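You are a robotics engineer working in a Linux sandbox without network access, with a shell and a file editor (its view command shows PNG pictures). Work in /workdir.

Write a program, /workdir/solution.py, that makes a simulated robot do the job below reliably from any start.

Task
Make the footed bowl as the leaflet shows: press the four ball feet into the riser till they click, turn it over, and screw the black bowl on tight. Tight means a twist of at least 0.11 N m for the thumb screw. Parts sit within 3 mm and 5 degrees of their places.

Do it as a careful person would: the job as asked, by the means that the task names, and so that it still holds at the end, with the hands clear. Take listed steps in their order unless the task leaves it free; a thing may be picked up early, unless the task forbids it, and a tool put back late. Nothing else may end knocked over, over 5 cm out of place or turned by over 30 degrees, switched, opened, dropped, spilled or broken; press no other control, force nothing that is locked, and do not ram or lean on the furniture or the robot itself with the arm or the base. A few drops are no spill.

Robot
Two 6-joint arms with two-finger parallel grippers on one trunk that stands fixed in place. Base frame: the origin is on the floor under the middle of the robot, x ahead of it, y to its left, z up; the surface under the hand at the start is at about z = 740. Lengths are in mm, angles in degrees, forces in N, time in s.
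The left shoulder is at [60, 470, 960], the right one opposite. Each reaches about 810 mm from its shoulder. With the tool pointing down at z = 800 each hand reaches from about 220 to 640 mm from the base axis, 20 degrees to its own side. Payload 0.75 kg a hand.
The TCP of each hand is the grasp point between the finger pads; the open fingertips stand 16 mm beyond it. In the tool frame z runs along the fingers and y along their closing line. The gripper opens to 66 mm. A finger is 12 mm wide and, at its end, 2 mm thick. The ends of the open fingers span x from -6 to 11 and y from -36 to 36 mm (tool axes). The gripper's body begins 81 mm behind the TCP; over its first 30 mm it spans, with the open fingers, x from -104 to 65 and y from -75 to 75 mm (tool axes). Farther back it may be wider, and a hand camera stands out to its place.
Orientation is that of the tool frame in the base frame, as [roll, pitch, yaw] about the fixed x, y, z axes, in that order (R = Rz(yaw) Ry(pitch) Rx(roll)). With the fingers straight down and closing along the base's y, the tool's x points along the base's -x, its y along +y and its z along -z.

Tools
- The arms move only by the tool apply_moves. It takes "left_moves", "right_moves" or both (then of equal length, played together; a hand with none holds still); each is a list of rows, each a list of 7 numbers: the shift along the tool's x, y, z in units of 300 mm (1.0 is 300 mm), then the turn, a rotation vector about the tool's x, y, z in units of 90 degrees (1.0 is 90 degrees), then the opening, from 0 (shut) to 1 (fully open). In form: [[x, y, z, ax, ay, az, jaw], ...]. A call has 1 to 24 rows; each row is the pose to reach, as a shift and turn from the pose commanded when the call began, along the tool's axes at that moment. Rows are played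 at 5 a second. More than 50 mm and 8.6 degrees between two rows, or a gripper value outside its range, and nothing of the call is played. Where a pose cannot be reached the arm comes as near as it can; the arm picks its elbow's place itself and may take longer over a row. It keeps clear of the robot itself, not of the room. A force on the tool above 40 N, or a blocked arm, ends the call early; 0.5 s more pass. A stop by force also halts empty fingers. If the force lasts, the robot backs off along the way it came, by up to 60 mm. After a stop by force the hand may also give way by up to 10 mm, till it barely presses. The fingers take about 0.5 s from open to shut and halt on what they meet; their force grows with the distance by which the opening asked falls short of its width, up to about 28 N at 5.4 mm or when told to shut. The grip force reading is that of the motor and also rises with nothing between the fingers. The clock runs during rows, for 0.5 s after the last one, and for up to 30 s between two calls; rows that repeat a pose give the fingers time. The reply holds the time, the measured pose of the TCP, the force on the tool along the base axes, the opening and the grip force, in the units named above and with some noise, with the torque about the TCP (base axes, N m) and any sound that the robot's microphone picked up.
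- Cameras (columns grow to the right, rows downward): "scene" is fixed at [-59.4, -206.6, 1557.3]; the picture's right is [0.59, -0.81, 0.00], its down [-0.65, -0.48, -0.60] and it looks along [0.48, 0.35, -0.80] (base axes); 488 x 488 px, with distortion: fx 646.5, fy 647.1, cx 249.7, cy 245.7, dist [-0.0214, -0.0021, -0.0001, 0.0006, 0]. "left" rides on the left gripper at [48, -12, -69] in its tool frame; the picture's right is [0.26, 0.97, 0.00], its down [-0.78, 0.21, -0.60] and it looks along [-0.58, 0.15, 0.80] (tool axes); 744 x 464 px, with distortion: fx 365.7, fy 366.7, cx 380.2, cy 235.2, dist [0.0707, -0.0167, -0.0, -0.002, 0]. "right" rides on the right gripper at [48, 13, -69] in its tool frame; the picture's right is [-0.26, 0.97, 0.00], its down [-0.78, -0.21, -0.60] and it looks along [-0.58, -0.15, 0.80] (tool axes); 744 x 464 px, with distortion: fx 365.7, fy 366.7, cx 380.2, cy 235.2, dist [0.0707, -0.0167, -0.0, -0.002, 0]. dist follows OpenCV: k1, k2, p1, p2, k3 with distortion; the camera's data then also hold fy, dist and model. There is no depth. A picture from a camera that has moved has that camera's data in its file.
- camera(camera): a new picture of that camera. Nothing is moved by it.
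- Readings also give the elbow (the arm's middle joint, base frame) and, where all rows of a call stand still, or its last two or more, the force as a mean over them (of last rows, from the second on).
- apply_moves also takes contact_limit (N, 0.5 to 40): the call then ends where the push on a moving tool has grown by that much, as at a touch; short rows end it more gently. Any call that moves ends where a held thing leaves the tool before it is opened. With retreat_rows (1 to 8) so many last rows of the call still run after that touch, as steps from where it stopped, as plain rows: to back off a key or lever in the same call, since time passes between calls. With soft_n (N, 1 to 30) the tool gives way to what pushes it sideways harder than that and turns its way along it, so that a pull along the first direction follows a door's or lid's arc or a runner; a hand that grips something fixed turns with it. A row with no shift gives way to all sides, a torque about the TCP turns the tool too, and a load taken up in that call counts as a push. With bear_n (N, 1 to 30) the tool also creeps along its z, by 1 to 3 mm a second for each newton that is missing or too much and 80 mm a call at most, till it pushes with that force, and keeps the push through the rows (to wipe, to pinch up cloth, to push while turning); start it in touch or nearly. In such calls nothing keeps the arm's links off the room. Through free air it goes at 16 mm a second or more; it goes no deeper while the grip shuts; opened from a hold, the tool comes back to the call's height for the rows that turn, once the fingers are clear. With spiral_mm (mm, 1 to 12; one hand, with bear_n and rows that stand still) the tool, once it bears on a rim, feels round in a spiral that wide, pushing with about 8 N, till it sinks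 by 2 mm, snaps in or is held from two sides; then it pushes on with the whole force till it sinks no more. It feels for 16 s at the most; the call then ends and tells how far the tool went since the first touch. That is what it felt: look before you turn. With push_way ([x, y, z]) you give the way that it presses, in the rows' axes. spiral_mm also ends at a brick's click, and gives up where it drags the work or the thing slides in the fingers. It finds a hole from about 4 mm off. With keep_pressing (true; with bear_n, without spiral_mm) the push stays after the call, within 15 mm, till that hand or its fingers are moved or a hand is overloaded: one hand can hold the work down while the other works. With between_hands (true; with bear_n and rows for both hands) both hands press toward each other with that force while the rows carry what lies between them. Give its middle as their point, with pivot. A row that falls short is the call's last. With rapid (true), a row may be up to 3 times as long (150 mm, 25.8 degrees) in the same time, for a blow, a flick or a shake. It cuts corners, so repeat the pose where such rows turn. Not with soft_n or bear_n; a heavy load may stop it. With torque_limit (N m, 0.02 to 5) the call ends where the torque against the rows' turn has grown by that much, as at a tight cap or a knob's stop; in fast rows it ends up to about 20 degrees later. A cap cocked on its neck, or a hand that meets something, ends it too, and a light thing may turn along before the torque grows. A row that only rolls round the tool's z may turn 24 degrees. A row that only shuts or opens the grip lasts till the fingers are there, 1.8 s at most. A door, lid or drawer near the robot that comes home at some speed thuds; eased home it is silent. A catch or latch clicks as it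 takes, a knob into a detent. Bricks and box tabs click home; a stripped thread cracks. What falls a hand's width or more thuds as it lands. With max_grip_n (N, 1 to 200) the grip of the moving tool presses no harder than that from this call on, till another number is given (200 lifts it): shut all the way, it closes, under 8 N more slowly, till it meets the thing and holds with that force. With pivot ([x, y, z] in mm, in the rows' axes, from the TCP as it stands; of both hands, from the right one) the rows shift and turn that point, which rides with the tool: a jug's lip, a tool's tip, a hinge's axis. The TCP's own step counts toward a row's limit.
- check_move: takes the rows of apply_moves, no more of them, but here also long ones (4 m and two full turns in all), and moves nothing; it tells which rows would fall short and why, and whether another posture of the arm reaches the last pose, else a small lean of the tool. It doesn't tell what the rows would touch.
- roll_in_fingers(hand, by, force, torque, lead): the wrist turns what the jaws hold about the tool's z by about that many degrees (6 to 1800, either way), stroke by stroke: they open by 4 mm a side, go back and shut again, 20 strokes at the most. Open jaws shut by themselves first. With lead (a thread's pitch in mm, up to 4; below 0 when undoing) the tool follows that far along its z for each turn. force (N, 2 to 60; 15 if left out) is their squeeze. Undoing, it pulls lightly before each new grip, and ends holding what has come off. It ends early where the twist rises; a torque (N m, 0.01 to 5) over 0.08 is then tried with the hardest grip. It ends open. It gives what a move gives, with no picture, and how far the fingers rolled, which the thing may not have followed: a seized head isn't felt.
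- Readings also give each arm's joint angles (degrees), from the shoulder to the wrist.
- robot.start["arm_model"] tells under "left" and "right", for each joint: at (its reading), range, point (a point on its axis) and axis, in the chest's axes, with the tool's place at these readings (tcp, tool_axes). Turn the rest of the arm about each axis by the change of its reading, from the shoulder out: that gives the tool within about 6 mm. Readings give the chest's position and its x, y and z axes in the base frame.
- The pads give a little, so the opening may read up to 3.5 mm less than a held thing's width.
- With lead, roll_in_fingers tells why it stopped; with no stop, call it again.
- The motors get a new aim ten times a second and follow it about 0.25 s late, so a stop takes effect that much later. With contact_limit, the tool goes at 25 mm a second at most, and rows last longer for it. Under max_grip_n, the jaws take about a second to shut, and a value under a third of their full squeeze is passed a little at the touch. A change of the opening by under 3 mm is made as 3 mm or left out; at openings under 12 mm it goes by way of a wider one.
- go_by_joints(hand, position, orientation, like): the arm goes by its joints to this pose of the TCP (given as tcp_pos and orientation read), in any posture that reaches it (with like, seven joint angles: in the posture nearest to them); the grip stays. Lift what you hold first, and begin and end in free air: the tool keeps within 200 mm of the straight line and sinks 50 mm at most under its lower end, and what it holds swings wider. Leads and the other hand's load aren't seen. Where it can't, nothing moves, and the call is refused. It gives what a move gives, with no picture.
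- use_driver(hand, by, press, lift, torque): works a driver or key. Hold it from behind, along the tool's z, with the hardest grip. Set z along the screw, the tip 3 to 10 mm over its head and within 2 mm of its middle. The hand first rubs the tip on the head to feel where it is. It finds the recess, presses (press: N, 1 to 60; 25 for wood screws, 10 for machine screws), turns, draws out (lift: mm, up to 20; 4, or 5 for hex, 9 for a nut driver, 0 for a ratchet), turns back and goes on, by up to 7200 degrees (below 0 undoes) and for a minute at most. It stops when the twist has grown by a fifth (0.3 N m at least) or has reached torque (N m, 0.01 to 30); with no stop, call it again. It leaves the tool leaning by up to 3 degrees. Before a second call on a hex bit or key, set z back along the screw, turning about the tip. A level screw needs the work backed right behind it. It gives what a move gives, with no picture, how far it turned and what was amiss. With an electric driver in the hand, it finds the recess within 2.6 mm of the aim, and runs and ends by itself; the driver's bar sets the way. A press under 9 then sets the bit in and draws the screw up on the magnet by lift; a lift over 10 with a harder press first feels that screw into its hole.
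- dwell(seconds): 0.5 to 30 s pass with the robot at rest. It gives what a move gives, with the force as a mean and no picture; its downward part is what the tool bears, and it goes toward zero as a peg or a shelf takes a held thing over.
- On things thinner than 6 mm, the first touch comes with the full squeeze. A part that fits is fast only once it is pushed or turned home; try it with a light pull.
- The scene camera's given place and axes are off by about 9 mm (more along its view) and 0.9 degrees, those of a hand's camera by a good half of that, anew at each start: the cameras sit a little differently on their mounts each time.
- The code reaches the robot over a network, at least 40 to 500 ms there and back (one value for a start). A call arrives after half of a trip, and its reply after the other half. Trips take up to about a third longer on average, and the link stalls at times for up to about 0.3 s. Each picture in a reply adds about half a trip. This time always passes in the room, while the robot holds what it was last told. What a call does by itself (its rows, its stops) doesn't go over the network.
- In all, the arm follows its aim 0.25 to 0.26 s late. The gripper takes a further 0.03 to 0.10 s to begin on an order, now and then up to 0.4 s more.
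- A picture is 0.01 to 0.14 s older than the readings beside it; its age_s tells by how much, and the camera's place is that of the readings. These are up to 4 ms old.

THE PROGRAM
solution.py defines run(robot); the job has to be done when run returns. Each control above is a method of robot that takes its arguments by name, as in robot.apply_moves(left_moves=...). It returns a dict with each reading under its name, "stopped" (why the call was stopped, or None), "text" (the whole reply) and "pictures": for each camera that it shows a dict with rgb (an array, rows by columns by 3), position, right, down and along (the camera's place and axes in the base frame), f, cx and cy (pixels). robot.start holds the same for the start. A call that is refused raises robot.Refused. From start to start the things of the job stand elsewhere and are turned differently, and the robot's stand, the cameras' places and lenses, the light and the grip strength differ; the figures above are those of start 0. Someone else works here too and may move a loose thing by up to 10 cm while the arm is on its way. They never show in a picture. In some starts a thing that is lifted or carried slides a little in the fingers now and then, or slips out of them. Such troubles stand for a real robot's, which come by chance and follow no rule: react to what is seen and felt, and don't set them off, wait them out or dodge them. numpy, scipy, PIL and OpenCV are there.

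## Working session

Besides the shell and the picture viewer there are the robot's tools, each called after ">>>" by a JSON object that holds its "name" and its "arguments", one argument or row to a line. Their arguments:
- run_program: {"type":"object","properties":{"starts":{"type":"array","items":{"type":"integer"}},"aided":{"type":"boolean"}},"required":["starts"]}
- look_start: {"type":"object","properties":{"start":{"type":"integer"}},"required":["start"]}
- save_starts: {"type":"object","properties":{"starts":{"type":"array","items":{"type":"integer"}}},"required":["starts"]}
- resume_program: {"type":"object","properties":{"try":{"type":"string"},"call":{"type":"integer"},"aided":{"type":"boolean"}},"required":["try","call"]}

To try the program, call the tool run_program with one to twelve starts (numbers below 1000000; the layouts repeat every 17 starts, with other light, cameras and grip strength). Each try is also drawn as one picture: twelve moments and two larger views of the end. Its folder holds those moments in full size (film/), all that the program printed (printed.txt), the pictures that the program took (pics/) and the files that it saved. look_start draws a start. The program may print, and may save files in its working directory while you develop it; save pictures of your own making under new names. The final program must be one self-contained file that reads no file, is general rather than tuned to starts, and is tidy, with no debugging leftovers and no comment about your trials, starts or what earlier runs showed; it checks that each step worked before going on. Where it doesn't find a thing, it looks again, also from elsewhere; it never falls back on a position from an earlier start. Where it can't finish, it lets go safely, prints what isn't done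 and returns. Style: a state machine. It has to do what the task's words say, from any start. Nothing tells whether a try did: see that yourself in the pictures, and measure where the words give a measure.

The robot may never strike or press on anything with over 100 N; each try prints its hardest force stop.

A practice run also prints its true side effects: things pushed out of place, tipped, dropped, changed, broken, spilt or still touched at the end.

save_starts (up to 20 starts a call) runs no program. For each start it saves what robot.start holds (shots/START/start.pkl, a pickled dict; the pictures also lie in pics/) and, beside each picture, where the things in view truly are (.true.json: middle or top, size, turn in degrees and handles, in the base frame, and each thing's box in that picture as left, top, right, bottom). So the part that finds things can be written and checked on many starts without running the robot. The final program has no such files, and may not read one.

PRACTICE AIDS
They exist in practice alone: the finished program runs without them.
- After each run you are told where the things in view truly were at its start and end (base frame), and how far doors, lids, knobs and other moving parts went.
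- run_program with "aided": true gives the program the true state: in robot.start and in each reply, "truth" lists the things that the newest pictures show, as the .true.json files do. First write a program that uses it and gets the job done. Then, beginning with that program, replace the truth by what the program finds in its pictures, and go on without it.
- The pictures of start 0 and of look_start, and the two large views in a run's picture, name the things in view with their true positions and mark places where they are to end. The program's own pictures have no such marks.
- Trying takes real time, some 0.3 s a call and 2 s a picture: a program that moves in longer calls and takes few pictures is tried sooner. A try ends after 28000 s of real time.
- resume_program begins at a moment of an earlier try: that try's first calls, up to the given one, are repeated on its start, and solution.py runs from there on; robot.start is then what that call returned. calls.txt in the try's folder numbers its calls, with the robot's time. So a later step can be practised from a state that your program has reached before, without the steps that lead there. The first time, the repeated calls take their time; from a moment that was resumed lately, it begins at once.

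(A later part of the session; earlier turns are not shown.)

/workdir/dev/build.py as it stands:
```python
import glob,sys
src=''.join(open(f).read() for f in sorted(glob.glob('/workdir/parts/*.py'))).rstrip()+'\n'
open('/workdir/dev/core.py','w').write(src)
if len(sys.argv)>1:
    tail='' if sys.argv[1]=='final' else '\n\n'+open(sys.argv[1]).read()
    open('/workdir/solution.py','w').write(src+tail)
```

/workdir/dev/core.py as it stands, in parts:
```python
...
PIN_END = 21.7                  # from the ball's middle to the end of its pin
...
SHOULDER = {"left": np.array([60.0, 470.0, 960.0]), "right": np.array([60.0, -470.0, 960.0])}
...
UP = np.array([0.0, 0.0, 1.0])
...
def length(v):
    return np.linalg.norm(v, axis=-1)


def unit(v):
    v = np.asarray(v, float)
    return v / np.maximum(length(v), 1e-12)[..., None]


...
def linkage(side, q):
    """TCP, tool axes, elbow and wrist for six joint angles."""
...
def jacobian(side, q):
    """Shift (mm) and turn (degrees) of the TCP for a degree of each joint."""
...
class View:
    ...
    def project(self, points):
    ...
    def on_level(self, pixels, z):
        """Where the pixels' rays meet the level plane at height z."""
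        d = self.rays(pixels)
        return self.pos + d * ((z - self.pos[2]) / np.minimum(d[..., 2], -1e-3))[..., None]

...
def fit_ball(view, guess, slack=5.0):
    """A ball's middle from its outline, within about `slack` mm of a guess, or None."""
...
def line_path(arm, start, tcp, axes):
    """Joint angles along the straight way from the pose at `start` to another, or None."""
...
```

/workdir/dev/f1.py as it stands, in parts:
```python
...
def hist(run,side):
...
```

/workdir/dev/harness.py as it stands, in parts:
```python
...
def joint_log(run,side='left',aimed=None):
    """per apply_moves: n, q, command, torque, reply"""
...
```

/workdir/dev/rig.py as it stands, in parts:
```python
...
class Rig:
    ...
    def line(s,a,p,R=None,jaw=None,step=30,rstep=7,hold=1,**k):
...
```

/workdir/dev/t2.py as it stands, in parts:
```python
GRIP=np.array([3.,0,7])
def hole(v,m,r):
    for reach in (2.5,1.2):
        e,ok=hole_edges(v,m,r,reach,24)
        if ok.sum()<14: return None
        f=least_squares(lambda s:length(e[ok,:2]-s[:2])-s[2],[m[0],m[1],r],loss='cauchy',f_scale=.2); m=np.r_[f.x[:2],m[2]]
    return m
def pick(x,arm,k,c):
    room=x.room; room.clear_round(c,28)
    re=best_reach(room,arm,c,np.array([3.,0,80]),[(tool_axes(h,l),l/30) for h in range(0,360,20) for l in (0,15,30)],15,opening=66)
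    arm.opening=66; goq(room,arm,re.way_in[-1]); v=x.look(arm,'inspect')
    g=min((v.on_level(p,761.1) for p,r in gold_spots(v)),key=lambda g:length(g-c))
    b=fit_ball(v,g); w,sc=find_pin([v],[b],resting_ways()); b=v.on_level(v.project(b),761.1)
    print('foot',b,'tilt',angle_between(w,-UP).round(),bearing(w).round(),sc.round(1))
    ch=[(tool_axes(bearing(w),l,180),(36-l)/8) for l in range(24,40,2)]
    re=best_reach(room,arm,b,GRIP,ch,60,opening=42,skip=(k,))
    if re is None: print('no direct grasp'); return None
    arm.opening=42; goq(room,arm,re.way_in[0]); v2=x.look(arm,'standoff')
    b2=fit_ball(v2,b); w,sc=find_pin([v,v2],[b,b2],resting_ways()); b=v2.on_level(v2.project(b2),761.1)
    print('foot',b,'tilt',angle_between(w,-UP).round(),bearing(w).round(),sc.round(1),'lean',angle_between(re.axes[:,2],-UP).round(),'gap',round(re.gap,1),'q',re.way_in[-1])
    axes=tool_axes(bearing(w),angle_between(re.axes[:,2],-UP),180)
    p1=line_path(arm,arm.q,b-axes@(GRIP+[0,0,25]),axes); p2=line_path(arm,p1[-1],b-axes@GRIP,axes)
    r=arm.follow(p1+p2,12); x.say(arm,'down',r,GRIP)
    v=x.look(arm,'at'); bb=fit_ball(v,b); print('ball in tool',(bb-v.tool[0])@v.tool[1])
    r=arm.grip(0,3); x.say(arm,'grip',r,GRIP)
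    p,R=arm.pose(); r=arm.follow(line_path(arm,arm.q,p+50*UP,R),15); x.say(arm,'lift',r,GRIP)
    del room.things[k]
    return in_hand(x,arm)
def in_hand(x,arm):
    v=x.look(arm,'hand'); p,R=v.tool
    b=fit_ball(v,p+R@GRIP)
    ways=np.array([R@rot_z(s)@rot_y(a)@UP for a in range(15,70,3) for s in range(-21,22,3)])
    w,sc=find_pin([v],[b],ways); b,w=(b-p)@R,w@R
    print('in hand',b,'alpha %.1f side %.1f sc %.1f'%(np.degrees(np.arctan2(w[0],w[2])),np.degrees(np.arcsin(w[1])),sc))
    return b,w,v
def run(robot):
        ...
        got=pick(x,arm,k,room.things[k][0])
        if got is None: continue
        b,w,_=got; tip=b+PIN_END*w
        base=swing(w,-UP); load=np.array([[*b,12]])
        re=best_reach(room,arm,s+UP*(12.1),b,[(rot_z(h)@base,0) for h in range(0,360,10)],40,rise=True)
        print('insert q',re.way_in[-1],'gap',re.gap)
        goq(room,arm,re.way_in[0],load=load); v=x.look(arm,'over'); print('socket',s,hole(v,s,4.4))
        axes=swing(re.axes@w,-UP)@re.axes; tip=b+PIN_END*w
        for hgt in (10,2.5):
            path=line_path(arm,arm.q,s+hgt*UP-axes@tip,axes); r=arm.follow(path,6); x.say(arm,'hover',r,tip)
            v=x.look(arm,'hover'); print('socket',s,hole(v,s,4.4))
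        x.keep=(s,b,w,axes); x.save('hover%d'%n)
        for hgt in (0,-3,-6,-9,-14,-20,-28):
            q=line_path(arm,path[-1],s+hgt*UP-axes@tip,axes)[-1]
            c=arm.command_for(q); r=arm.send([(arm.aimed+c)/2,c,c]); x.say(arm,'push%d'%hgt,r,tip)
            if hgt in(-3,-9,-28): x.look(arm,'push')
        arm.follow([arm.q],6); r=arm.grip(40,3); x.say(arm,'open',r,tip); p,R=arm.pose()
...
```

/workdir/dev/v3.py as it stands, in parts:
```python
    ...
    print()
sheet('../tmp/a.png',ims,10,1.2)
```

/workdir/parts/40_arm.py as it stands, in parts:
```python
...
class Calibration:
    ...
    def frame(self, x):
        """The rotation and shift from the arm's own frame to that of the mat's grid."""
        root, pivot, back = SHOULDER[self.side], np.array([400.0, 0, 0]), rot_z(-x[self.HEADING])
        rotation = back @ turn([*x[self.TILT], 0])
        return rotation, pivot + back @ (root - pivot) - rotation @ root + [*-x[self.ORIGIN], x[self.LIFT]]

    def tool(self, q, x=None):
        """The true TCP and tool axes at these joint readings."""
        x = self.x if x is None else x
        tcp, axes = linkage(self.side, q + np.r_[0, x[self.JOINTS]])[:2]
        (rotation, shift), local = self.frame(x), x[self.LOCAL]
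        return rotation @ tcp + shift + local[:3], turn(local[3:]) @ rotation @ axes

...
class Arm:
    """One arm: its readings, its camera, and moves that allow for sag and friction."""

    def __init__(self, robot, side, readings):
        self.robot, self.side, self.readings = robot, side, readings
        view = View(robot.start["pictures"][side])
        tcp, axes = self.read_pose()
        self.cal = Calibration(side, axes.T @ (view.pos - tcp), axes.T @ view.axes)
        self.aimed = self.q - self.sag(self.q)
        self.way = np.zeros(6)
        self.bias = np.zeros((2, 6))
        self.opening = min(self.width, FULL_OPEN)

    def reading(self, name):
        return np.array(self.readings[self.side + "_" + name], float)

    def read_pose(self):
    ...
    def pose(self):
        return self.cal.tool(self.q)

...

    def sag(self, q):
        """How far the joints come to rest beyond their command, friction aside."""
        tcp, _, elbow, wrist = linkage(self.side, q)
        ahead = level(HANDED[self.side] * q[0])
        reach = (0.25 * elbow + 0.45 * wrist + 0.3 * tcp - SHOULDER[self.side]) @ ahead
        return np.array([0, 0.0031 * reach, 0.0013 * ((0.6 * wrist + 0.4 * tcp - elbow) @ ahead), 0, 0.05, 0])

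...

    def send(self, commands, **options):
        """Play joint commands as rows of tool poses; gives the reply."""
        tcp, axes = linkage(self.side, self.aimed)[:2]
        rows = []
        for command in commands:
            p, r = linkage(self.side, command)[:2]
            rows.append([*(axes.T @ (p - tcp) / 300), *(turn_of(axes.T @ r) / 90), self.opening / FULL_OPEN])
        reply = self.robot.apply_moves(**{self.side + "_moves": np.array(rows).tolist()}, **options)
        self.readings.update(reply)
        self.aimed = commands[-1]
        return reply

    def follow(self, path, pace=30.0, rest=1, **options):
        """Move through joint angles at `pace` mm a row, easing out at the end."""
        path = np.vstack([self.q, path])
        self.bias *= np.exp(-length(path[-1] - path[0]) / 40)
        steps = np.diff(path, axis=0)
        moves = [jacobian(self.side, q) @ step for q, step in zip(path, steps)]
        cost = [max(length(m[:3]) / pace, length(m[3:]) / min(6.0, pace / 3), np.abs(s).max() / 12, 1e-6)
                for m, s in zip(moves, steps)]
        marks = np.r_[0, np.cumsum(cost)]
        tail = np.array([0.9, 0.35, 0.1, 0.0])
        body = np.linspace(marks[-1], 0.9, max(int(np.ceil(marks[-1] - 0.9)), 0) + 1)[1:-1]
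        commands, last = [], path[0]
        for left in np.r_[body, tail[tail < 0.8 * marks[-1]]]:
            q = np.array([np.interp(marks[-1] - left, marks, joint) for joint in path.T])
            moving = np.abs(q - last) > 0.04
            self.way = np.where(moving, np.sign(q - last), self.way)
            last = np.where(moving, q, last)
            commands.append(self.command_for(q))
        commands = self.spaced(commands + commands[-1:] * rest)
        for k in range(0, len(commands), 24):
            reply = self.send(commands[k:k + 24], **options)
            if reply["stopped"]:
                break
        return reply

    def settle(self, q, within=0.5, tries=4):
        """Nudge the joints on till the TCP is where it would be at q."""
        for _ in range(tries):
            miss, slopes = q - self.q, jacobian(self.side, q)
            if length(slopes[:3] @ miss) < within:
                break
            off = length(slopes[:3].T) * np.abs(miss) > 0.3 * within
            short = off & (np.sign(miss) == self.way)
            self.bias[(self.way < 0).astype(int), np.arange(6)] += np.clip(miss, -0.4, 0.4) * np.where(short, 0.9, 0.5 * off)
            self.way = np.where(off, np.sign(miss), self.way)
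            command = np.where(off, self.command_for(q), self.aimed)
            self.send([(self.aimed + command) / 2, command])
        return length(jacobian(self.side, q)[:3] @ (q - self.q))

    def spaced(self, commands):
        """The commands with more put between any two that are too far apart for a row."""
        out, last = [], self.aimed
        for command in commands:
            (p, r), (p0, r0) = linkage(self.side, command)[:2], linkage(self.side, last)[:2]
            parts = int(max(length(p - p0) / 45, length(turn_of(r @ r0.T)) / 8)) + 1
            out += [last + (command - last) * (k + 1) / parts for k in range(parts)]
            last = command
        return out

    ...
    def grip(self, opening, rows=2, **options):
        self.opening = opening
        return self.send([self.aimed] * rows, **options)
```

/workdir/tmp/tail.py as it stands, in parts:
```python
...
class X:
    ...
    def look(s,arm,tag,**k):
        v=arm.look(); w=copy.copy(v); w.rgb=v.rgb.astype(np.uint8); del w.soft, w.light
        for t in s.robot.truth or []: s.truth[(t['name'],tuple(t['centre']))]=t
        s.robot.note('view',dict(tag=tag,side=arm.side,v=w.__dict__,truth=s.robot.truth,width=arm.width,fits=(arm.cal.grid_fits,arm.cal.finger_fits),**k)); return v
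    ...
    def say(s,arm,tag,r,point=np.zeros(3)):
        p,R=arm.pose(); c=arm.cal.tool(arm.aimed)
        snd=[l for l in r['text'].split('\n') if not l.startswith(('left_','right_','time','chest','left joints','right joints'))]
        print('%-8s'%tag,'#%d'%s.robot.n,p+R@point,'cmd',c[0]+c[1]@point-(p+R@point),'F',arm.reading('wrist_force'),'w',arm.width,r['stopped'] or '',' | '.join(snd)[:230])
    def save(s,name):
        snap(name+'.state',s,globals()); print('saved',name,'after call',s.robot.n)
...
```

>>> {"name": "run_program", "arguments": {
  "starts": [0,17],
  "aided": true
}}

```text
start 0: the program ran to its end; ended at 120 s after 76 calls; force stops 0; side effects: none; picture: runs/013_start0/film.png
truly, at the start (base frame, mm): round riser middle [387.0, 65.0, 758.0], turned -89.0 degrees; black bowl middle [400.0, 348.0, 771.0], turned -84.0 degrees; ball foot middle [506.0, 110.0, 760.0], turned -142.0 degrees; ball foot middle [493.0, 44.0, 759.0], turned 54.0 degrees; ball foot middle [304.0, 17.0, 760.0], turned 138.0 degrees; ball foot middle [277.0, 77.0, 760.0], turned 179.0 degrees; thumb screw middle [439.0, -125.0, 770.0], turned -89.0 degrees; bowl project board middle [477.0, 66.0, 752.0], turned -89.0 degrees; bowl leaflet middle [651.0, 68.0, 882.0], turned -89.0 degrees; teal t-shirt middle [428.0, -489.0, 772.0], its own corners (two of the hem, then the upper outer ends) [[403.0, -516.0, 741.0], [413.0, -457.0, 741.0], [398.0, -398.0, 741.0], [472.0, -533.0, 741.0]], the middle of its top edge [443.0, -465.0, 801.0], 19% lying open
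truly, at the end (base frame, mm): round riser middle [387.0, 65.0, 758.0], turned -89.0 degrees; black bowl middle [400.0, 348.0, 771.0], turned -84.0 degrees; ball foot middle [506.0, 111.0, 760.0], turned -141.0 degrees; ball foot middle [494.0, 44.0, 759.0], turned 55.0 degrees; ball foot middle [304.0, 16.0, 760.0], turned 138.0 degrees; ball foot middle [278.0, 76.0, 760.0], turned 178.0 degrees; thumb screw middle [439.0, -125.0, 770.0], turned -89.0 degrees; bowl project board middle [477.0, 66.0, 752.0], turned -89.0 degrees; bowl leaflet middle [651.0, 68.0, 882.0], turned -89.0 degrees; teal t-shirt middle [428.0, -489.0, 772.0], its own corners (two of the hem, then the upper outer ends) [[403.0, -516.0, 741.0], [413.0, -457.0, 741.0], [398.0, -398.0, 741.0], [472.0, -533.0, 741.0]], the middle of its top edge [443.0, -465.0, 801.0], 19% lying open
end      #45 [485.2 230.3 749.3] cmd [-1.7 -0.7  2.9] F [ 1.  -0.6  6.2] w 0.0  
end      #75 [499.7 235.4 753.2] cmd [-7.9 -6.3 -2.3] F [3.  0.9 7.5] w 0.0  
none
none

start 17: the program ran to its end; ended at 120 s after 76 calls; force stops 0; side effects: none; picture: runs/013_start17/film.png
truly, at the start (base frame, mm): round riser middle [387.0, 65.0, 758.0], turned -89.0 degrees; black bowl middle [400.0, 348.0, 771.0], turned -84.0 degrees; ball foot middle [506.0, 110.0, 760.0], turned -142.0 degrees; ball foot middle [493.0, 44.0, 759.0], turned 54.0 degrees; ball foot middle [304.0, 17.0, 760.0], turned 138.0 degrees; ball foot middle [277.0, 77.0, 760.0], turned 179.0 degrees; thumb screw middle [439.0, -125.0, 770.0], turned -89.0 degrees; bowl project board middle [477.0, 66.0, 752.0], turned -89.0 degrees; bowl leaflet middle [651.0, 68.0, 882.0], turned -89.0 degrees
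truly, at the end (base frame, mm): round riser middle [387.0, 65.0, 758.0], turned -89.0 degrees; black bowl middle [400.0, 348.0, 771.0], turned -84.0 degrees; ball foot middle [506.0, 111.0, 760.0], turned -141.0 degrees; ball foot middle [304.0, 16.0, 760.0], turned 137.0 degrees; ball foot middle [278.0, 76.0, 760.0], turned 178.0 degrees; bowl project board middle [477.0, 66.0, 752.0], turned -89.0 degrees; bowl leaflet middle [651.0, 68.0, 882.0], turned -89.0 degrees; teal t-shirt middle [428.0, -489.0, 772.0], its own corners (two of the hem, then the upper outer ends) [[403.0, -516.0, 741.0], [413.0, -457.0, 741.0], [398.0, -398.0, 741.0], [472.0, -533.0, 741.0]], the middle of its top edge [443.0, -465.0, 801.0], 19% lying open
end      #45 [482.8 230.8 749.2] cmd [ 0.9 -1.5  3.1] F [-0.4 -0.3  3.6] w 0.0  
end      #75 [499.9 236.9 753. ] cmd [-7.9 -8.1 -2.2] F [4.4 1.2 9.5] w 0.0  
none
none
```

```bash
cd /workdir/dev; cat > f2.py <<'EOF'
from harness import *
import numpy as np, core
from core import *
import matplotlib; matplotlib.use('Agg'); import matplotlib.pyplot as plt
np.set_printoptions(precision=2,suppress=True,linewidth=170)
def lev(side,q):
    tcp,ax,el,wr=linkage(side,q); J=jacobian(side,q)
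    H=J[3:].T; pts=np.array([SHOULDER[side],SHOULDER[side],el,wr,wr,wr])
    def g(P,upto): return np.array([np.cross(H[j],P-pts[j])@-UP/1000*(j<=upto) for j in range(6)])
    return g(el,1),g(wr,2),g(tcp,5),g(tcp+100*ax[:,0],5)-g(tcp,5)
fig,ax=plt.subplots(2,5,figsize=(18,8))
for i,run in enumerate(('013_start0','013_start17')):
    D=joint_log(run); D=[d for d in D if d['n']>=20]
    print(run,'Fz',np.array([d['F'][2] for d in D]).round())
    for j in range(5):
        X=[];Y=[];W=[]
        for a,d in zip(D,D[1:]):
            q=d['q']; e,w,t,o=lev('left',q); sag=np.array([0,(0.53*e+1.72*w+1.02*t-0.71*o)[1],(2*w+0.2*o)[2]-0.1,3.96*t[3],1.9*t[4],-5.67*o[5]])
            J=jacobian('left',q); tau=np.degrees(J[:3].T@d['F'])/1000+J[3:].T@np.array(d['r']['left_moment'])
            X.append(tau[j]);Y.append((q-d['c']-sag)[j]);W.append(np.clip((q-a['q'])[j]/0.2,-1,1))
        ax[i,j].scatter(X,Y,c=W,cmap='coolwarm',vmin=-1,vmax=1,edgecolors='k'); ax[i,j].grid(); ax[i,j].set_title('q%d'%(j+1))
plt.tight_layout(); plt.savefig('../tmp/a.png',dpi=80)
EOF
python3 f2.py
```

```text
Traceback (most recent call last):
  File "/workdir/dev/f2.py", line 4, in <module>
    import matplotlib; matplotlib.use('Agg'); import matplotlib.pyplot as plt
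    ^^^^^^^^^^^^^^^^^
ModuleNotFoundError: No module named 'matplotlib'
```

View /workdir/tmp/a.png

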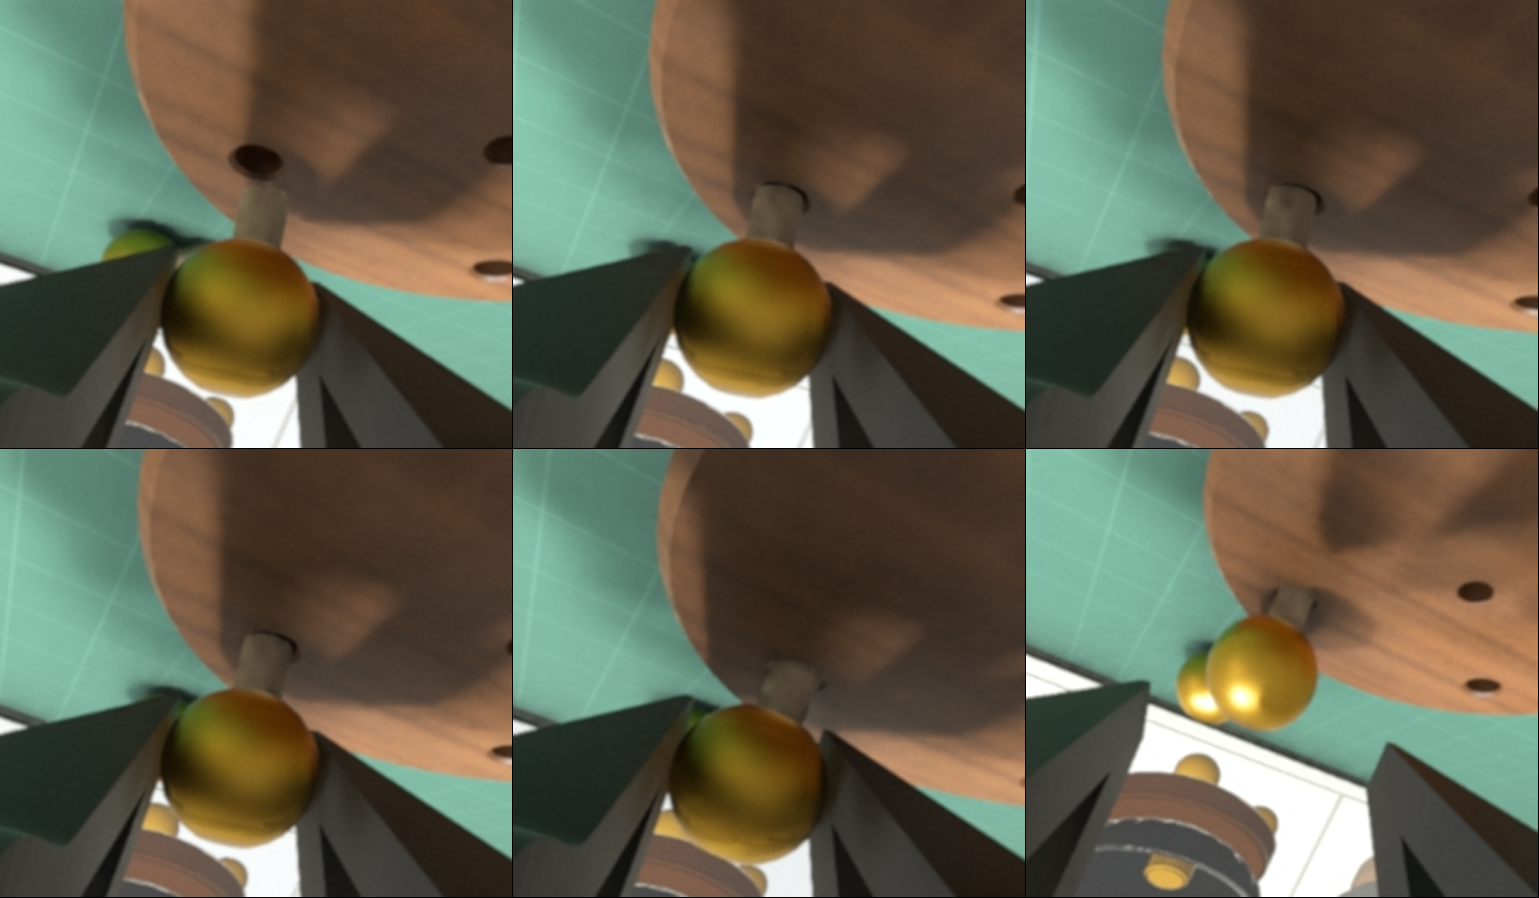

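```bash
cd /workdir/dev; cat >> harness.py <<'EOF'
def scatter(X,Y,W=None,title='',size=300,line=False):
    import numpy as np, cv2
    X=np.array(X,float);Y=np.array(Y,float); im=np.full((size,size,3),255,np.uint8)
    f=lambda v,A:(v-A.min())/max(np.ptp(A),1e-9)*(size-50)+35
    for A,h in ((X,0),(Y,1)):
        st=10**np.floor(np.log10(max(np.ptp(A),1e-9))); st*=0.2 if np.ptp(A)/st<1.6 else 0.5 if np.ptp(A)/st<4 else 1
        for t in np.arange(np.ceil(A.min()/st),np.floor(A.max()/st)+1)*st:
            p=int(f(t,A))
            if h: cv2.line(im,(30,size-p),(size,size-p),(220,)*3); cv2.putText(im,'%g'%round(t,4),(0,size-p),0,.35,(0,0,0))
            else: cv2.line(im,(p,0),(p,size-25),(220,)*3); cv2.putText(im,'%g'%round(t,4),(p-8,size-10),0,.35,(0,0,0))
    P=[(int(f(x,X)),size-int(f(y,Y))) for x,y in zip(X,Y)]
    for i,p in enumerate(P):
        w=0 if W is None else W[i]; cv2.circle(im,p,2 if line else 3,(int(255*max(w,0)),int(160*(1-abs(w))),int(255*max(-w,0))),-1)
        if line and i: cv2.line(im,P[i-1],p,(120,)*3)
    cv2.putText(im,title,(40,12),0,.45,(0,0,0)); return im
EOF
python3 - <<'EOF'
s=open('f2.py').read()
s=s.replace("import matplotlib; matplotlib.use('Agg'); import matplotlib.pyplot as plt\n","").replace("fig,ax=plt.subplots(2,5,figsize=(18,8))","ims=[]")
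a=s.index("        ax[i,j].scatter")
s=s[:a]+"        ims.append(scatter(X,Y,W,'q%d'%(j+1)))\nsheet('../tmp/a.png',ims,5)\n"
open('f2.py','w').write(s)
EOF
python3 f2.py
```

```text
013_start0 Fz [ 1.  4. 11. 14. 16. 19. 21. 26. 29. 26. 14.  6.  1.  1. 16. 22. 18. 12.  5.  1.  4. 18. 24. 19. 13.  5. -2.  1.  1.  1.  7.  9. 11. 16. 17. 18. 18. 19. 21. 23. 17.  9.
  5.  9. 15. 20. 23. 18.  9.  6. 10. 17. 21. 24. 18.  8. -2.]
013_start17 Fz [ 2.  8. 13. 15. 17. 20. 23. 26. 30. 26. 14.  6.  1.  3. 18. 22. 18. 13.  4.  1.  4. 19. 25. 20. 13.  5. -2.  0.  1.  2.  8. 10. 12. 15. 17. 17. 17. 19. 22. 23. 18.  8.
  6. 10. 17. 21. 23. 18.  9.  5.  9. 18. 21. 23. 18.  8. -2.]
```

View /workdir/tmp/a.png

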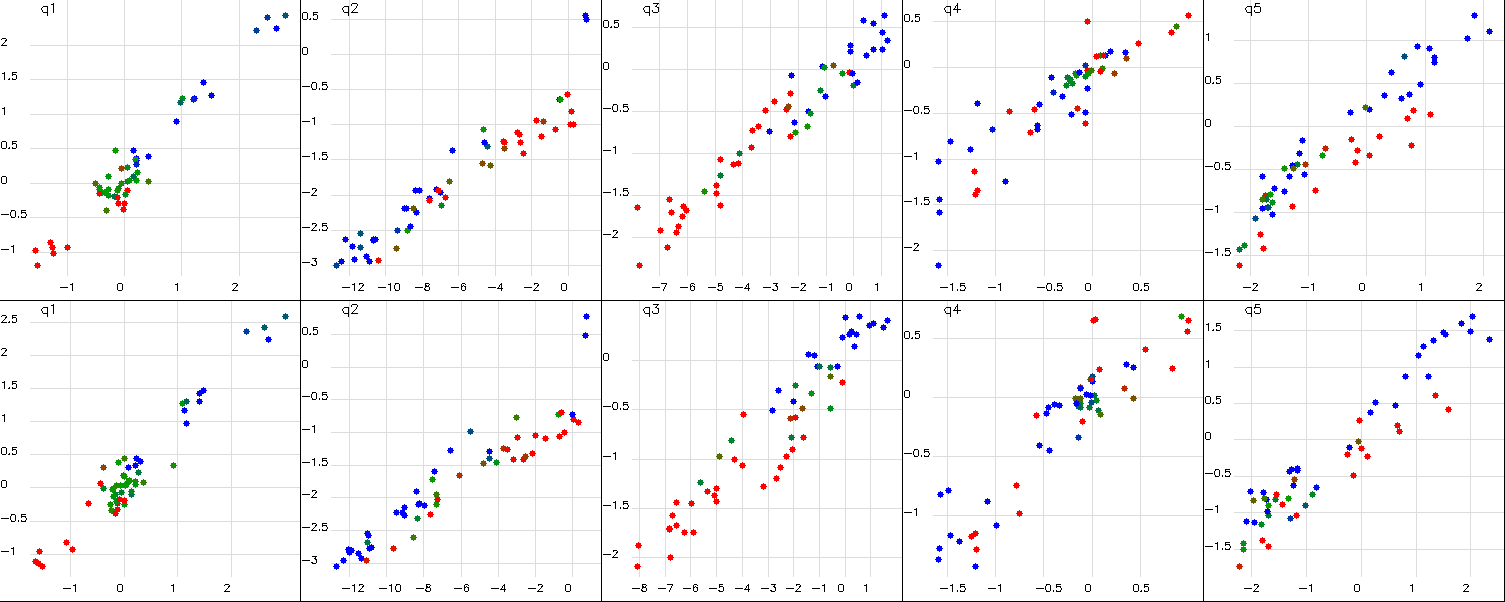

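```bash
cd /workdir/dev; cat > f3.py <<'EOF'
from harness import *
import numpy as np, core, glob
from core import *
np.set_printoptions(precision=2,suppress=True,linewidth=170)
exec(open('f1.py').read().split('def feats')[0].split('linewidth=170)')[1])
def feats(side,q):
    tcp,ax,el,wr=linkage(side,q); J=jacobian(side,q)
    H=J[3:].T; pts=np.array([SHOULDER[side],SHOULDER[side],el,wr,wr,wr])
    def g(P,upto): return np.array([np.cross(H[j],P-pts[j])@-UP/1000*(j<=upto) for j in range(6)])
    return np.array([g(el,1),g(wr,2),g(tcp,5),g(tcp+100*ax[:,0],5)-g(tcp,5)]).T
rows=[]
for d in D.values():
    for side,q,c,v in d:
        f=feats(side,q)
        for j in range(6):
            if abs(v[j])>1: rows.append([j,*f[j],0,np.sign(v[j]),(q-c)[j]])
for run in ('013_start0','013_start17','012_start0'):
    E=[d for d in joint_log(run) if d['n']>=20]
    for a,d in zip(E,E[1:]):
        q=d['q']; f=feats('left',q); J=jacobian('left',q); tau=np.degrees(J[:3].T@d['F'])/1000+J[3:].T@np.array(d['r']['left_moment'])
        for j in range(6):
            if abs((q-a['q'])[j])>0.25: rows.append([j,*f[j],tau[j],np.sign((q-a['q'])[j]),(q-d['c'])[j]])
R=np.array(rows); j=R[:,0].astype(int)
def res(p):
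    m=(R[:,1:5]@p[:4]+R[:,5])/p[4:10][j]
    return m-R[:,6]*(p[10:16][j]+p[16:22][j]*np.abs(m))-R[:,7]
p0=np.r_[2,6,4,-2,1.35,4.3,4.2,1.15,1.6,.5,[.15]*6,[.3]*6]
f=least_squares(lambda p:np.r_[res(p),0.3*(p[16:]-.3)],p0,loss='soft_l1',f_scale=.2); p=f.x
print(p[:4],p[4:10],p[10:16],p[16:]); r=res(p); print([(r[j==k].mean().round(2),r[j==k].std().round(2)) for k in range(6)])
EOF
python3 f3.py
```

```text
[ 1.62  4.68  3.59 -0.69] [2.78 3.19 6.31 1.17 1.79 0.23] [0.33 0.16 0.03 0.06 0.11 0.3 ] [ 0.61  0.37  0.87  0.05  0.15 -0.66]
[(np.float64(-0.08), np.float64(0.15)), (np.float64(0.01), np.float64(0.25)), (np.float64(0.04), np.float64(0.25)), (np.float64(0.06), np.float64(0.25)), (np.float64(0.02), np.float64(0.22)), (np.float64(-0.05), np.float64(0.29))]
```

```bash
cd /workdir/dev; cat >> f3.py <<'EOF'
for mu in (0.3,0.4,0.47):
    def full(p): return np.r_[p[:4],p[4:10],p[10:16],[mu]*3,[0.15]*2,0]
    f=least_squares(lambda p:np.r_[res(full(p)),0.3*(p[9]-0.5)],p0[:16],loss='soft_l1',f_scale=.2); p=full(f.x)
    print(mu,p[:4],p[4:10],p[10:16]); r=res(p); print(np.array([(r[j==k].mean(),r[j==k].std()) for k in range(6)]).T.ravel(),f.cost.round(2))
EOF
python3 f3.py | tail -6
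```

```text
0.3 [ 3.13  4.06  3.58 -0.77] [2.26 3.19 5.53 1.15 1.79 0.44] [0.34 0.26 0.23 0.03 0.11 0.27]
[-0.08 -0.    0.05  0.06  0.02 -0.05  0.15  0.26  0.25  0.26  0.22  0.29] 19.36
0.4 [ 2.35  4.23  3.57 -0.76] [2.43 3.11 5.67 1.15 1.79 0.44] [0.34 0.13 0.19 0.03 0.11 0.27]
[-0.08  0.    0.05  0.06  0.02 -0.05  0.15  0.26  0.25  0.26  0.22  0.29] 19.25
0.47 [ 1.78  4.33  3.56 -0.76] [2.54 3.04 5.77 1.15 1.79 0.44] [0.34 0.04 0.16 0.03 0.11 0.27]
[-0.08  0.    0.05  0.06  0.02 -0.05  0.15  0.27  0.25  0.26  0.22  0.29] 19.3
```

```bash
cd /workdir/dev; cat > f4.py <<'EOF'
from harness import *
import numpy as np, core, glob
from core import *
np.set_printoptions(precision=3,suppress=True,linewidth=170)
exec(open('f1.py').read().split('def feats')[0].split('linewidth=170)')[1])
for r in ('010_start0','011_start0','012_start0','013_start0','013_start17'): D[r]=[h for h in hist(r,'left')]
A=[h for d in D.values() for h in d]
Js=[(jacobian(s,q),linkage(s,q)[1]) for s,q,c,v in A]; V=np.array([h[3] for h in A]); Y=np.array([h[1]-h[2] for h in A]); M=np.abs(V)>1
def res(p):
    lever=np.array([-(np.degrees(J[2])+np.cross(J[3:].T,R@[p[0],0,p[1]])[:,2])/1000 for J,R in Js])
    sag=lever*p[2:8]; fr=p[8:14]+np.abs(sag)*[0,p[14],p[15],0,0,0]
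    return (sag-np.sign(V)*fr-Y)*M
f=least_squares(lambda p:np.r_[res(p).ravel(),p[2]],np.r_[-12,-130,0,2.7,1.6,11,5,40,[.2]*8],loss='soft_l1',f_scale=.2); print(f.x)
r=res(f.x); print([(r[M[:,k],k].mean().round(2),r[M[:,k],k].std().round(2)) for k in range(6)])
EOF
python3 f4.py
```

```text
[  -5.941 -123.479    0.       2.886    1.449   11.132    6.231  108.128    0.359   -0.127    0.306    0.079    0.095    0.347    0.598    0.206]
[(np.float64(-0.04), np.float64(0.14)), (np.float64(0.0), np.float64(0.18)), (np.float64(-0.0), np.float64(0.26)), (np.float64(0.09), np.float64(0.17)), (np.float64(-0.02), np.float64(0.2)), (np.float64(-0.07), np.float64(0.21))]
```

```bash
cd /workdir; python3 - <<'EOF'
s=open('parts/40_arm.py').read()
a=s.index('    def sag(self, q):'); b=s.index('    def send(self')
s=s[:a]+'''    def slopes(self, q, point):
        """How a point of the tool shifts, in the arm's own frame, for a degree of each joint."""
        j = jacobian(self.side, q)
        return j[:3] + np.radians(np.cross(j[3:].T, linkage(self.side, q)[1] @ point)).T

    def sag(self, q):
        """How far the joints come to rest beyond their command, friction aside."""
        return -np.degrees(self.slopes(q, self.HEAVY_POINT)[2]) / 1000 * self.SAG

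    def command_for(self, q, push=0.0, point=np.zeros(3)):
        """The command that brings the joints to q, each moving its present way, while a point presses down."""
        lag = self.sag(q) + push * np.degrees(self.slopes(q, point)[2]) / 1000 / self.STIFFNESS
        friction = np.maximum(self.FRICTION + self.LOAD_FRICTION * np.abs(lag), 0.08)
        return q - lag + self.way * friction + self.bias

'''+s[b:]
s=s.replace('''    """One arm: its readings, its camera, and moves that allow for sag and friction."""
''','''    """One arm: its readings, its camera, and moves that allow for sag and friction."""

    HEAVY_POINT = np.array([-6.0, 0, -123])
    SAG = np.array([0, 2.89, 1.45, 11.1, 6.2, 108])               # degrees for each metre of its lever
    STIFFNESS = np.array([1.35, 4.6, 4.0, 1.15, 1.6, 0.5])        # N m for each degree
    FRICTION = np.array([0.35, -0.05, 0.31, 0.08, 0.1, 0.33])     # degrees
    LOAD_FRICTION = np.array([0, 0.54, 0.2, 0, 0, 0])
''')
s=s.replace("self.bias = np.zeros((2, 6))","self.bias = np.zeros(6)")
a=s.index('    def settle(self'); b=s.index('    def spaced(self')
s=s[:a]+'''    def step(self, q, push=0.0, point=np.zeros(3), rows=1):
        """A small move toward joint angles; only joints with some way to go change their way."""
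        self.way = np.where(np.abs(q - self.goal) > 0.03, np.sign(q - self.goal), self.way)
        self.goal = np.where(np.abs(q - self.goal) > 0.03, q, self.goal)
        command = self.command_for(q, push, point)
        return self.send(self.spaced([(self.aimed + command) / 2] + [command] * rows))

    def wrist_shift(self, q, point, shift):
        """The turn of the two light wrist joints that shifts a point of the tool sideways."""
        j = (self.cal.frame(self.cal.x)[0] @ self.slopes(q, point))[:2, 3:5]
        return np.r_[0, 0, 0, np.linalg.solve(j.T @ j + 0.1 * np.eye(2), j.T @ shift[:2]), 0]

'''+s[b:]
s=s.replace('''        commands = self.spaced(commands + commands[-1:] * rest)
''','''        self.goal = last
        commands = self.spaced(commands + commands[-1:] * rest)
''')
s=s.replace('''        self.way = np.zeros(6)
        self.bias''','''        self.goal, self.way = self.q, np.zeros(6)
        self.bias''')
open('parts/40_arm.py','w').write(s)
s=open('dev/t2.py').read()
s=s.replace("""    p,R=arm.pose(); r=arm.follow(line_path(arm,arm.q,p+50*UP,R),15); x.say(arm,'lift',r,GRIP)
    del room.things[k]
    return in_hand(x,arm)""","""    v=x.look(arm,'gripped'); bb=v.on_level(v.project(fit_ball(v,b)),761.1); rng_=length(bb-v.pos); print('ball in tool by level',(bb-v.tool[0])@v.tool[1])
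    p,R=arm.pose(); r=arm.follow(line_path(arm,arm.q,p+50*UP,R),15); x.say(arm,'lift',r,GRIP)
    del room.things[k]
    b,w,v=in_hand(x,arm); p,R=v.tool; b=(v.pos+unit(p+R@b-v.pos)*rng_-p)@R; print('ball',b)
    return b,w,v""")
a=s.index("        for hgt in (10,2.5):")
s=s[:a]+'''        path=line_path(arm,arm.q,s+14*UP-axes@tip,axes); r=arm.follow(path,6); x.say(arm,'hover',r,tip)
        v=x.look(arm,'hover'); print('socket',s,hole(v,s,4.4))
        x.keep=(s,b,w,axes); x.save('hover%d'%n)
        insert(x,arm,s,b,w,axes); break
def insert(x,arm,s,b,w,axes,off=np.zeros(3)):
    tip=b+PIN_END*w; s=s+off; trim=np.zeros(6); q=arm.q
    def at(): p,R=arm.pose(); return p+R@tip
    def go(h,push):
        q=line_path(arm,arm.q,s+h*UP-axes@tip,axes)[-1]
        return arm.step(q+trim,push,b)
    for h,push in [(10,0),(7,0),(5,0),(3.5,0),(2,0),(2,0),(0.5,0),(-1,0),(-2,1)]+[(None,f) for f in range(3,30,3)]:
        r=go(h if h is not None else at()[2]-s[2]-2,push); x.say(arm,'%s %d'%(h,push),r,tip)
        if push<4: trim+=0.8*arm.wrist_shift(arm.q,tip,s-at())
        if h==-2 or push in(12,27):
            x.look(arm,'push'); print([ (t['centre'],t['tilt']) for t in x.robot.truth if t['name'] in('ball foot','round riser')][:2])
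    arm.step(arm.q); r=arm.grip(40,3); x.say(arm,'open',r,tip); p,R=arm.pose()
    arm.follow(line_path(arm,arm.q,p-50*R[:,2],R),15); x.look(arm,'after'); print([ (t['centre'],t['tilt']) for t in x.robot.truth if t['name'] in('ball foot','round riser')][:2])
'''
open('dev/t2.py','w').write(s)
EOF
cat dev/common.py dev/t2.py > tmp/tail.py; python3 dev/build.py tmp/tail.py; python3 -c "import solution"
```

```text
(no output)
```

>>> {"name": "run_program", "arguments": {
  "starts": [0],
  "aided": true
}}

```text
start 0: the program ran to its end; ended at 76 s after 59 calls; force stops 0; side effects: none; picture: runs/014_start0/film.png
truly, at the start (base frame, mm): round riser middle [387.0, 65.0, 758.0], turned -89.0 degrees; black bowl middle [400.0, 348.0, 771.0], turned -84.0 degrees; ball foot middle [506.0, 110.0, 760.0], turned -142.0 degrees; ball foot middle [493.0, 44.0, 759.0], turned 54.0 degrees; ball foot middle [304.0, 17.0, 760.0], turned 138.0 degrees; ball foot middle [277.0, 77.0, 760.0], turned 179.0 degrees; thumb screw middle [439.0, -125.0, 770.0], turned -89.0 degrees; bowl project board middle [477.0, 66.0, 752.0], turned -89.0 degrees; bowl leaflet middle [651.0, 68.0, 882.0], turned -89.0 degrees; teal t-shirt middle [428.0, -489.0, 772.0], its own corners (two of the hem, then the upper outer ends) [[403.0, -516.0, 741.0], [413.0, -457.0, 741.0], [398.0, -398.0, 741.0], [472.0, -533.0, 741.0]], the middle of its top edge [443.0, -465.0, 801.0], 19% lying open
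truly, at the end (base frame, mm): round riser middle [388.0, 64.0, 758.0], turned -89.0 degrees; black bowl middle [400.0, 348.0, 771.0], turned -84.0 degrees; ball foot middle [415.0, 37.0, 773.0], turned 178.0 degrees; ball foot middle [493.0, 44.0, 759.0], turned 54.0 degrees; ball foot middle [304.0, 17.0, 760.0], turned 138.0 degrees; ball foot middle [277.0, 77.0, 760.0], turned 179.0 degrees; thumb screw middle [439.0, -125.0, 770.0], turned -89.0 degrees; bowl project board middle [477.0, 66.0, 752.0], turned -89.0 degrees; bowl leaflet middle [651.0, 68.0, 882.0], turned -89.0 degrees; teal t-shirt middle [428.0, -489.0, 772.0], its own corners (two of the hem, then the upper outer ends) [[403.0, -516.0, 741.0], [413.0, -457.0, 741.0], [398.0, -398.0, 741.0], [472.0, -533.0, 741.0]], the middle of its top edge [443.0, -465.0, 801.0], 19% lying open
 11.2 q [28.  48.3 81.8 51.1 41.8 90. ]
down     #24 [527.5 141.1 759.8] cmd [ 5.3 -6.3 13.2] F [-2.1  2.8  2. ] w 42.0  
ball in tool [ 4.6 -1.1  6. ]
grip     #26 [528.2 140.  760.4] cmd [ 4.6 -5.  12.7] F [-2.5  1.1  1.9] w 22.4  
ball in tool by level [ 3.9 -0.1  6.6]
lift     #28 [525.8 140.3 807.2] cmd [ 4.8 -5.8 26.2] F [ 2.3 -0.3 -2.7] w 22.4  
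in hand [ 4.6 -0.3  4.6] alpha 43.1 side 1.0 sc 2.5
ball [ 3.6 -0.1  6.4]
insert q [ 63.9  51.   74.4 -54.9  59.7 111.8] gap 1.2153155852058717
socket [437.1  65.4 767. ] [435.9  65.2 767. ]
hover    #33 [436.5  66.6 778.5] cmd [ 5.8 -0.9 10.9] F [0.1 0.  0.6] w 22.4  
socket [437.1  65.4 767. ] [436.9  65.6 767. ]
saved hover0 after call 34
10 0     #35 [436.9  65.8 774.9] cmd [ 7.6 -4.1 14.4] F [-2.1  3.4  1.3] w 22.4  
7 0      #36 [437.4  65.1 773. ] cmd [ 7.1 -3.7 13.4] F [-1.6  2.6  1.8] w 22.4  
5 0      #37 [437.5  64.8 770.5] cmd [ 6.8 -3.2 13.7] F [-1.8  2.   1.1] w 22.4  
3.5 0    #38 [437.8  64.7 769.4] cmd [ 5.8 -2.6 12.8] F [-0.2  2.5  1.8] w 22.4  
2 0      #39 [437.2  65.9 766.8] cmd [ 5.8 -2.5 13.6] F [-1.5  2.7  0.9] w 22.4  
2 0      #40 [437.4  65.8 766.8] cmd [ 5.5 -3.6 13.3] F [-2.4  2.8  1.3] w 22.4  
0.5 0    #41 [437.5  64.  766.6] cmd [ 5.2 -2.1 11.8] F [ 0.4 -0.3  2.4] w 22.4  
-1 0     #42 [437.2  65.6 766.4] cmd [ 5.2 -1.8 10.6] F [-1.1  0.6  1.4] w 22.4  
-2 1     #43 [436.6  66.8 762.1] cmd [ 5.1 -3.4 12.5] F [-1.9  3.7  1.4] w 22.4  
[([387.0, 65.0, 758.0], 0), ([414.0, 39.0, 779.0], 1)]
None 3   #45 [437.   64.6 758. ] cmd [ 4.4 -1.4  9.8] F [ 0.  -0.2  1. ] w 22.4  
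None 6   #46 [437.6  64.6 757.5] cmd [2.2 0.6 3. ] F [-2.   1.6  8. ] w 22.4  
None 9   #47 [437.6  64.7 757.4] cmd [ 0.7  1.5 -0.5] F [-0.6 -0.4  8.9] w 22.4  
None 12  #48 [437.8  64.9 757.2] cmd [-1.1  2.6 -4. ] F [-0.8 -0.2 11.2] w 22.4  
[([387.0, 64.0, 758.0], 0), ([415.0, 37.0, 774.0], 1)]
None 15  #50 [437.5  64.8 757. ] cmd [ -5.1   9.1 -13.1] F [ 1.4 -2.  15.3] w 22.4  
None 18  #51 [437.6  65.  756.9] cmd [ -7.5  11.8 -19.9] F [ 1.7 -0.3 18.8] w 22.4  
None 21  #52 [437.7  65.3 756.7] cmd [-10.2  14.4 -26.6] F [-0.3  0.3 23. ] w 22.4  
None 24  #53 [437.8  65.4 756.4] cmd [-12.8  17.3 -33.2] F [ 2.9 -2.  25. ] w 22.6  heard: snap
None 27  #54 [437.9  65.5 756.5] cmd [-15.5  20.3 -40.3] F [ 0.2  0.4 30.9] w 22.6  
[([387.0, 64.0, 758.0], 0), ([414.0, 37.0, 773.0], 1)]
open     #57 [437.8  64.6 756.2] cmd [ 7.3 -4.3 23.3] F [ 1.8 -1.5 -1.8] w 39.6  
[([388.0, 64.0, 758.0], 0), ([415.0, 37.0, 773.0], 0)]
```

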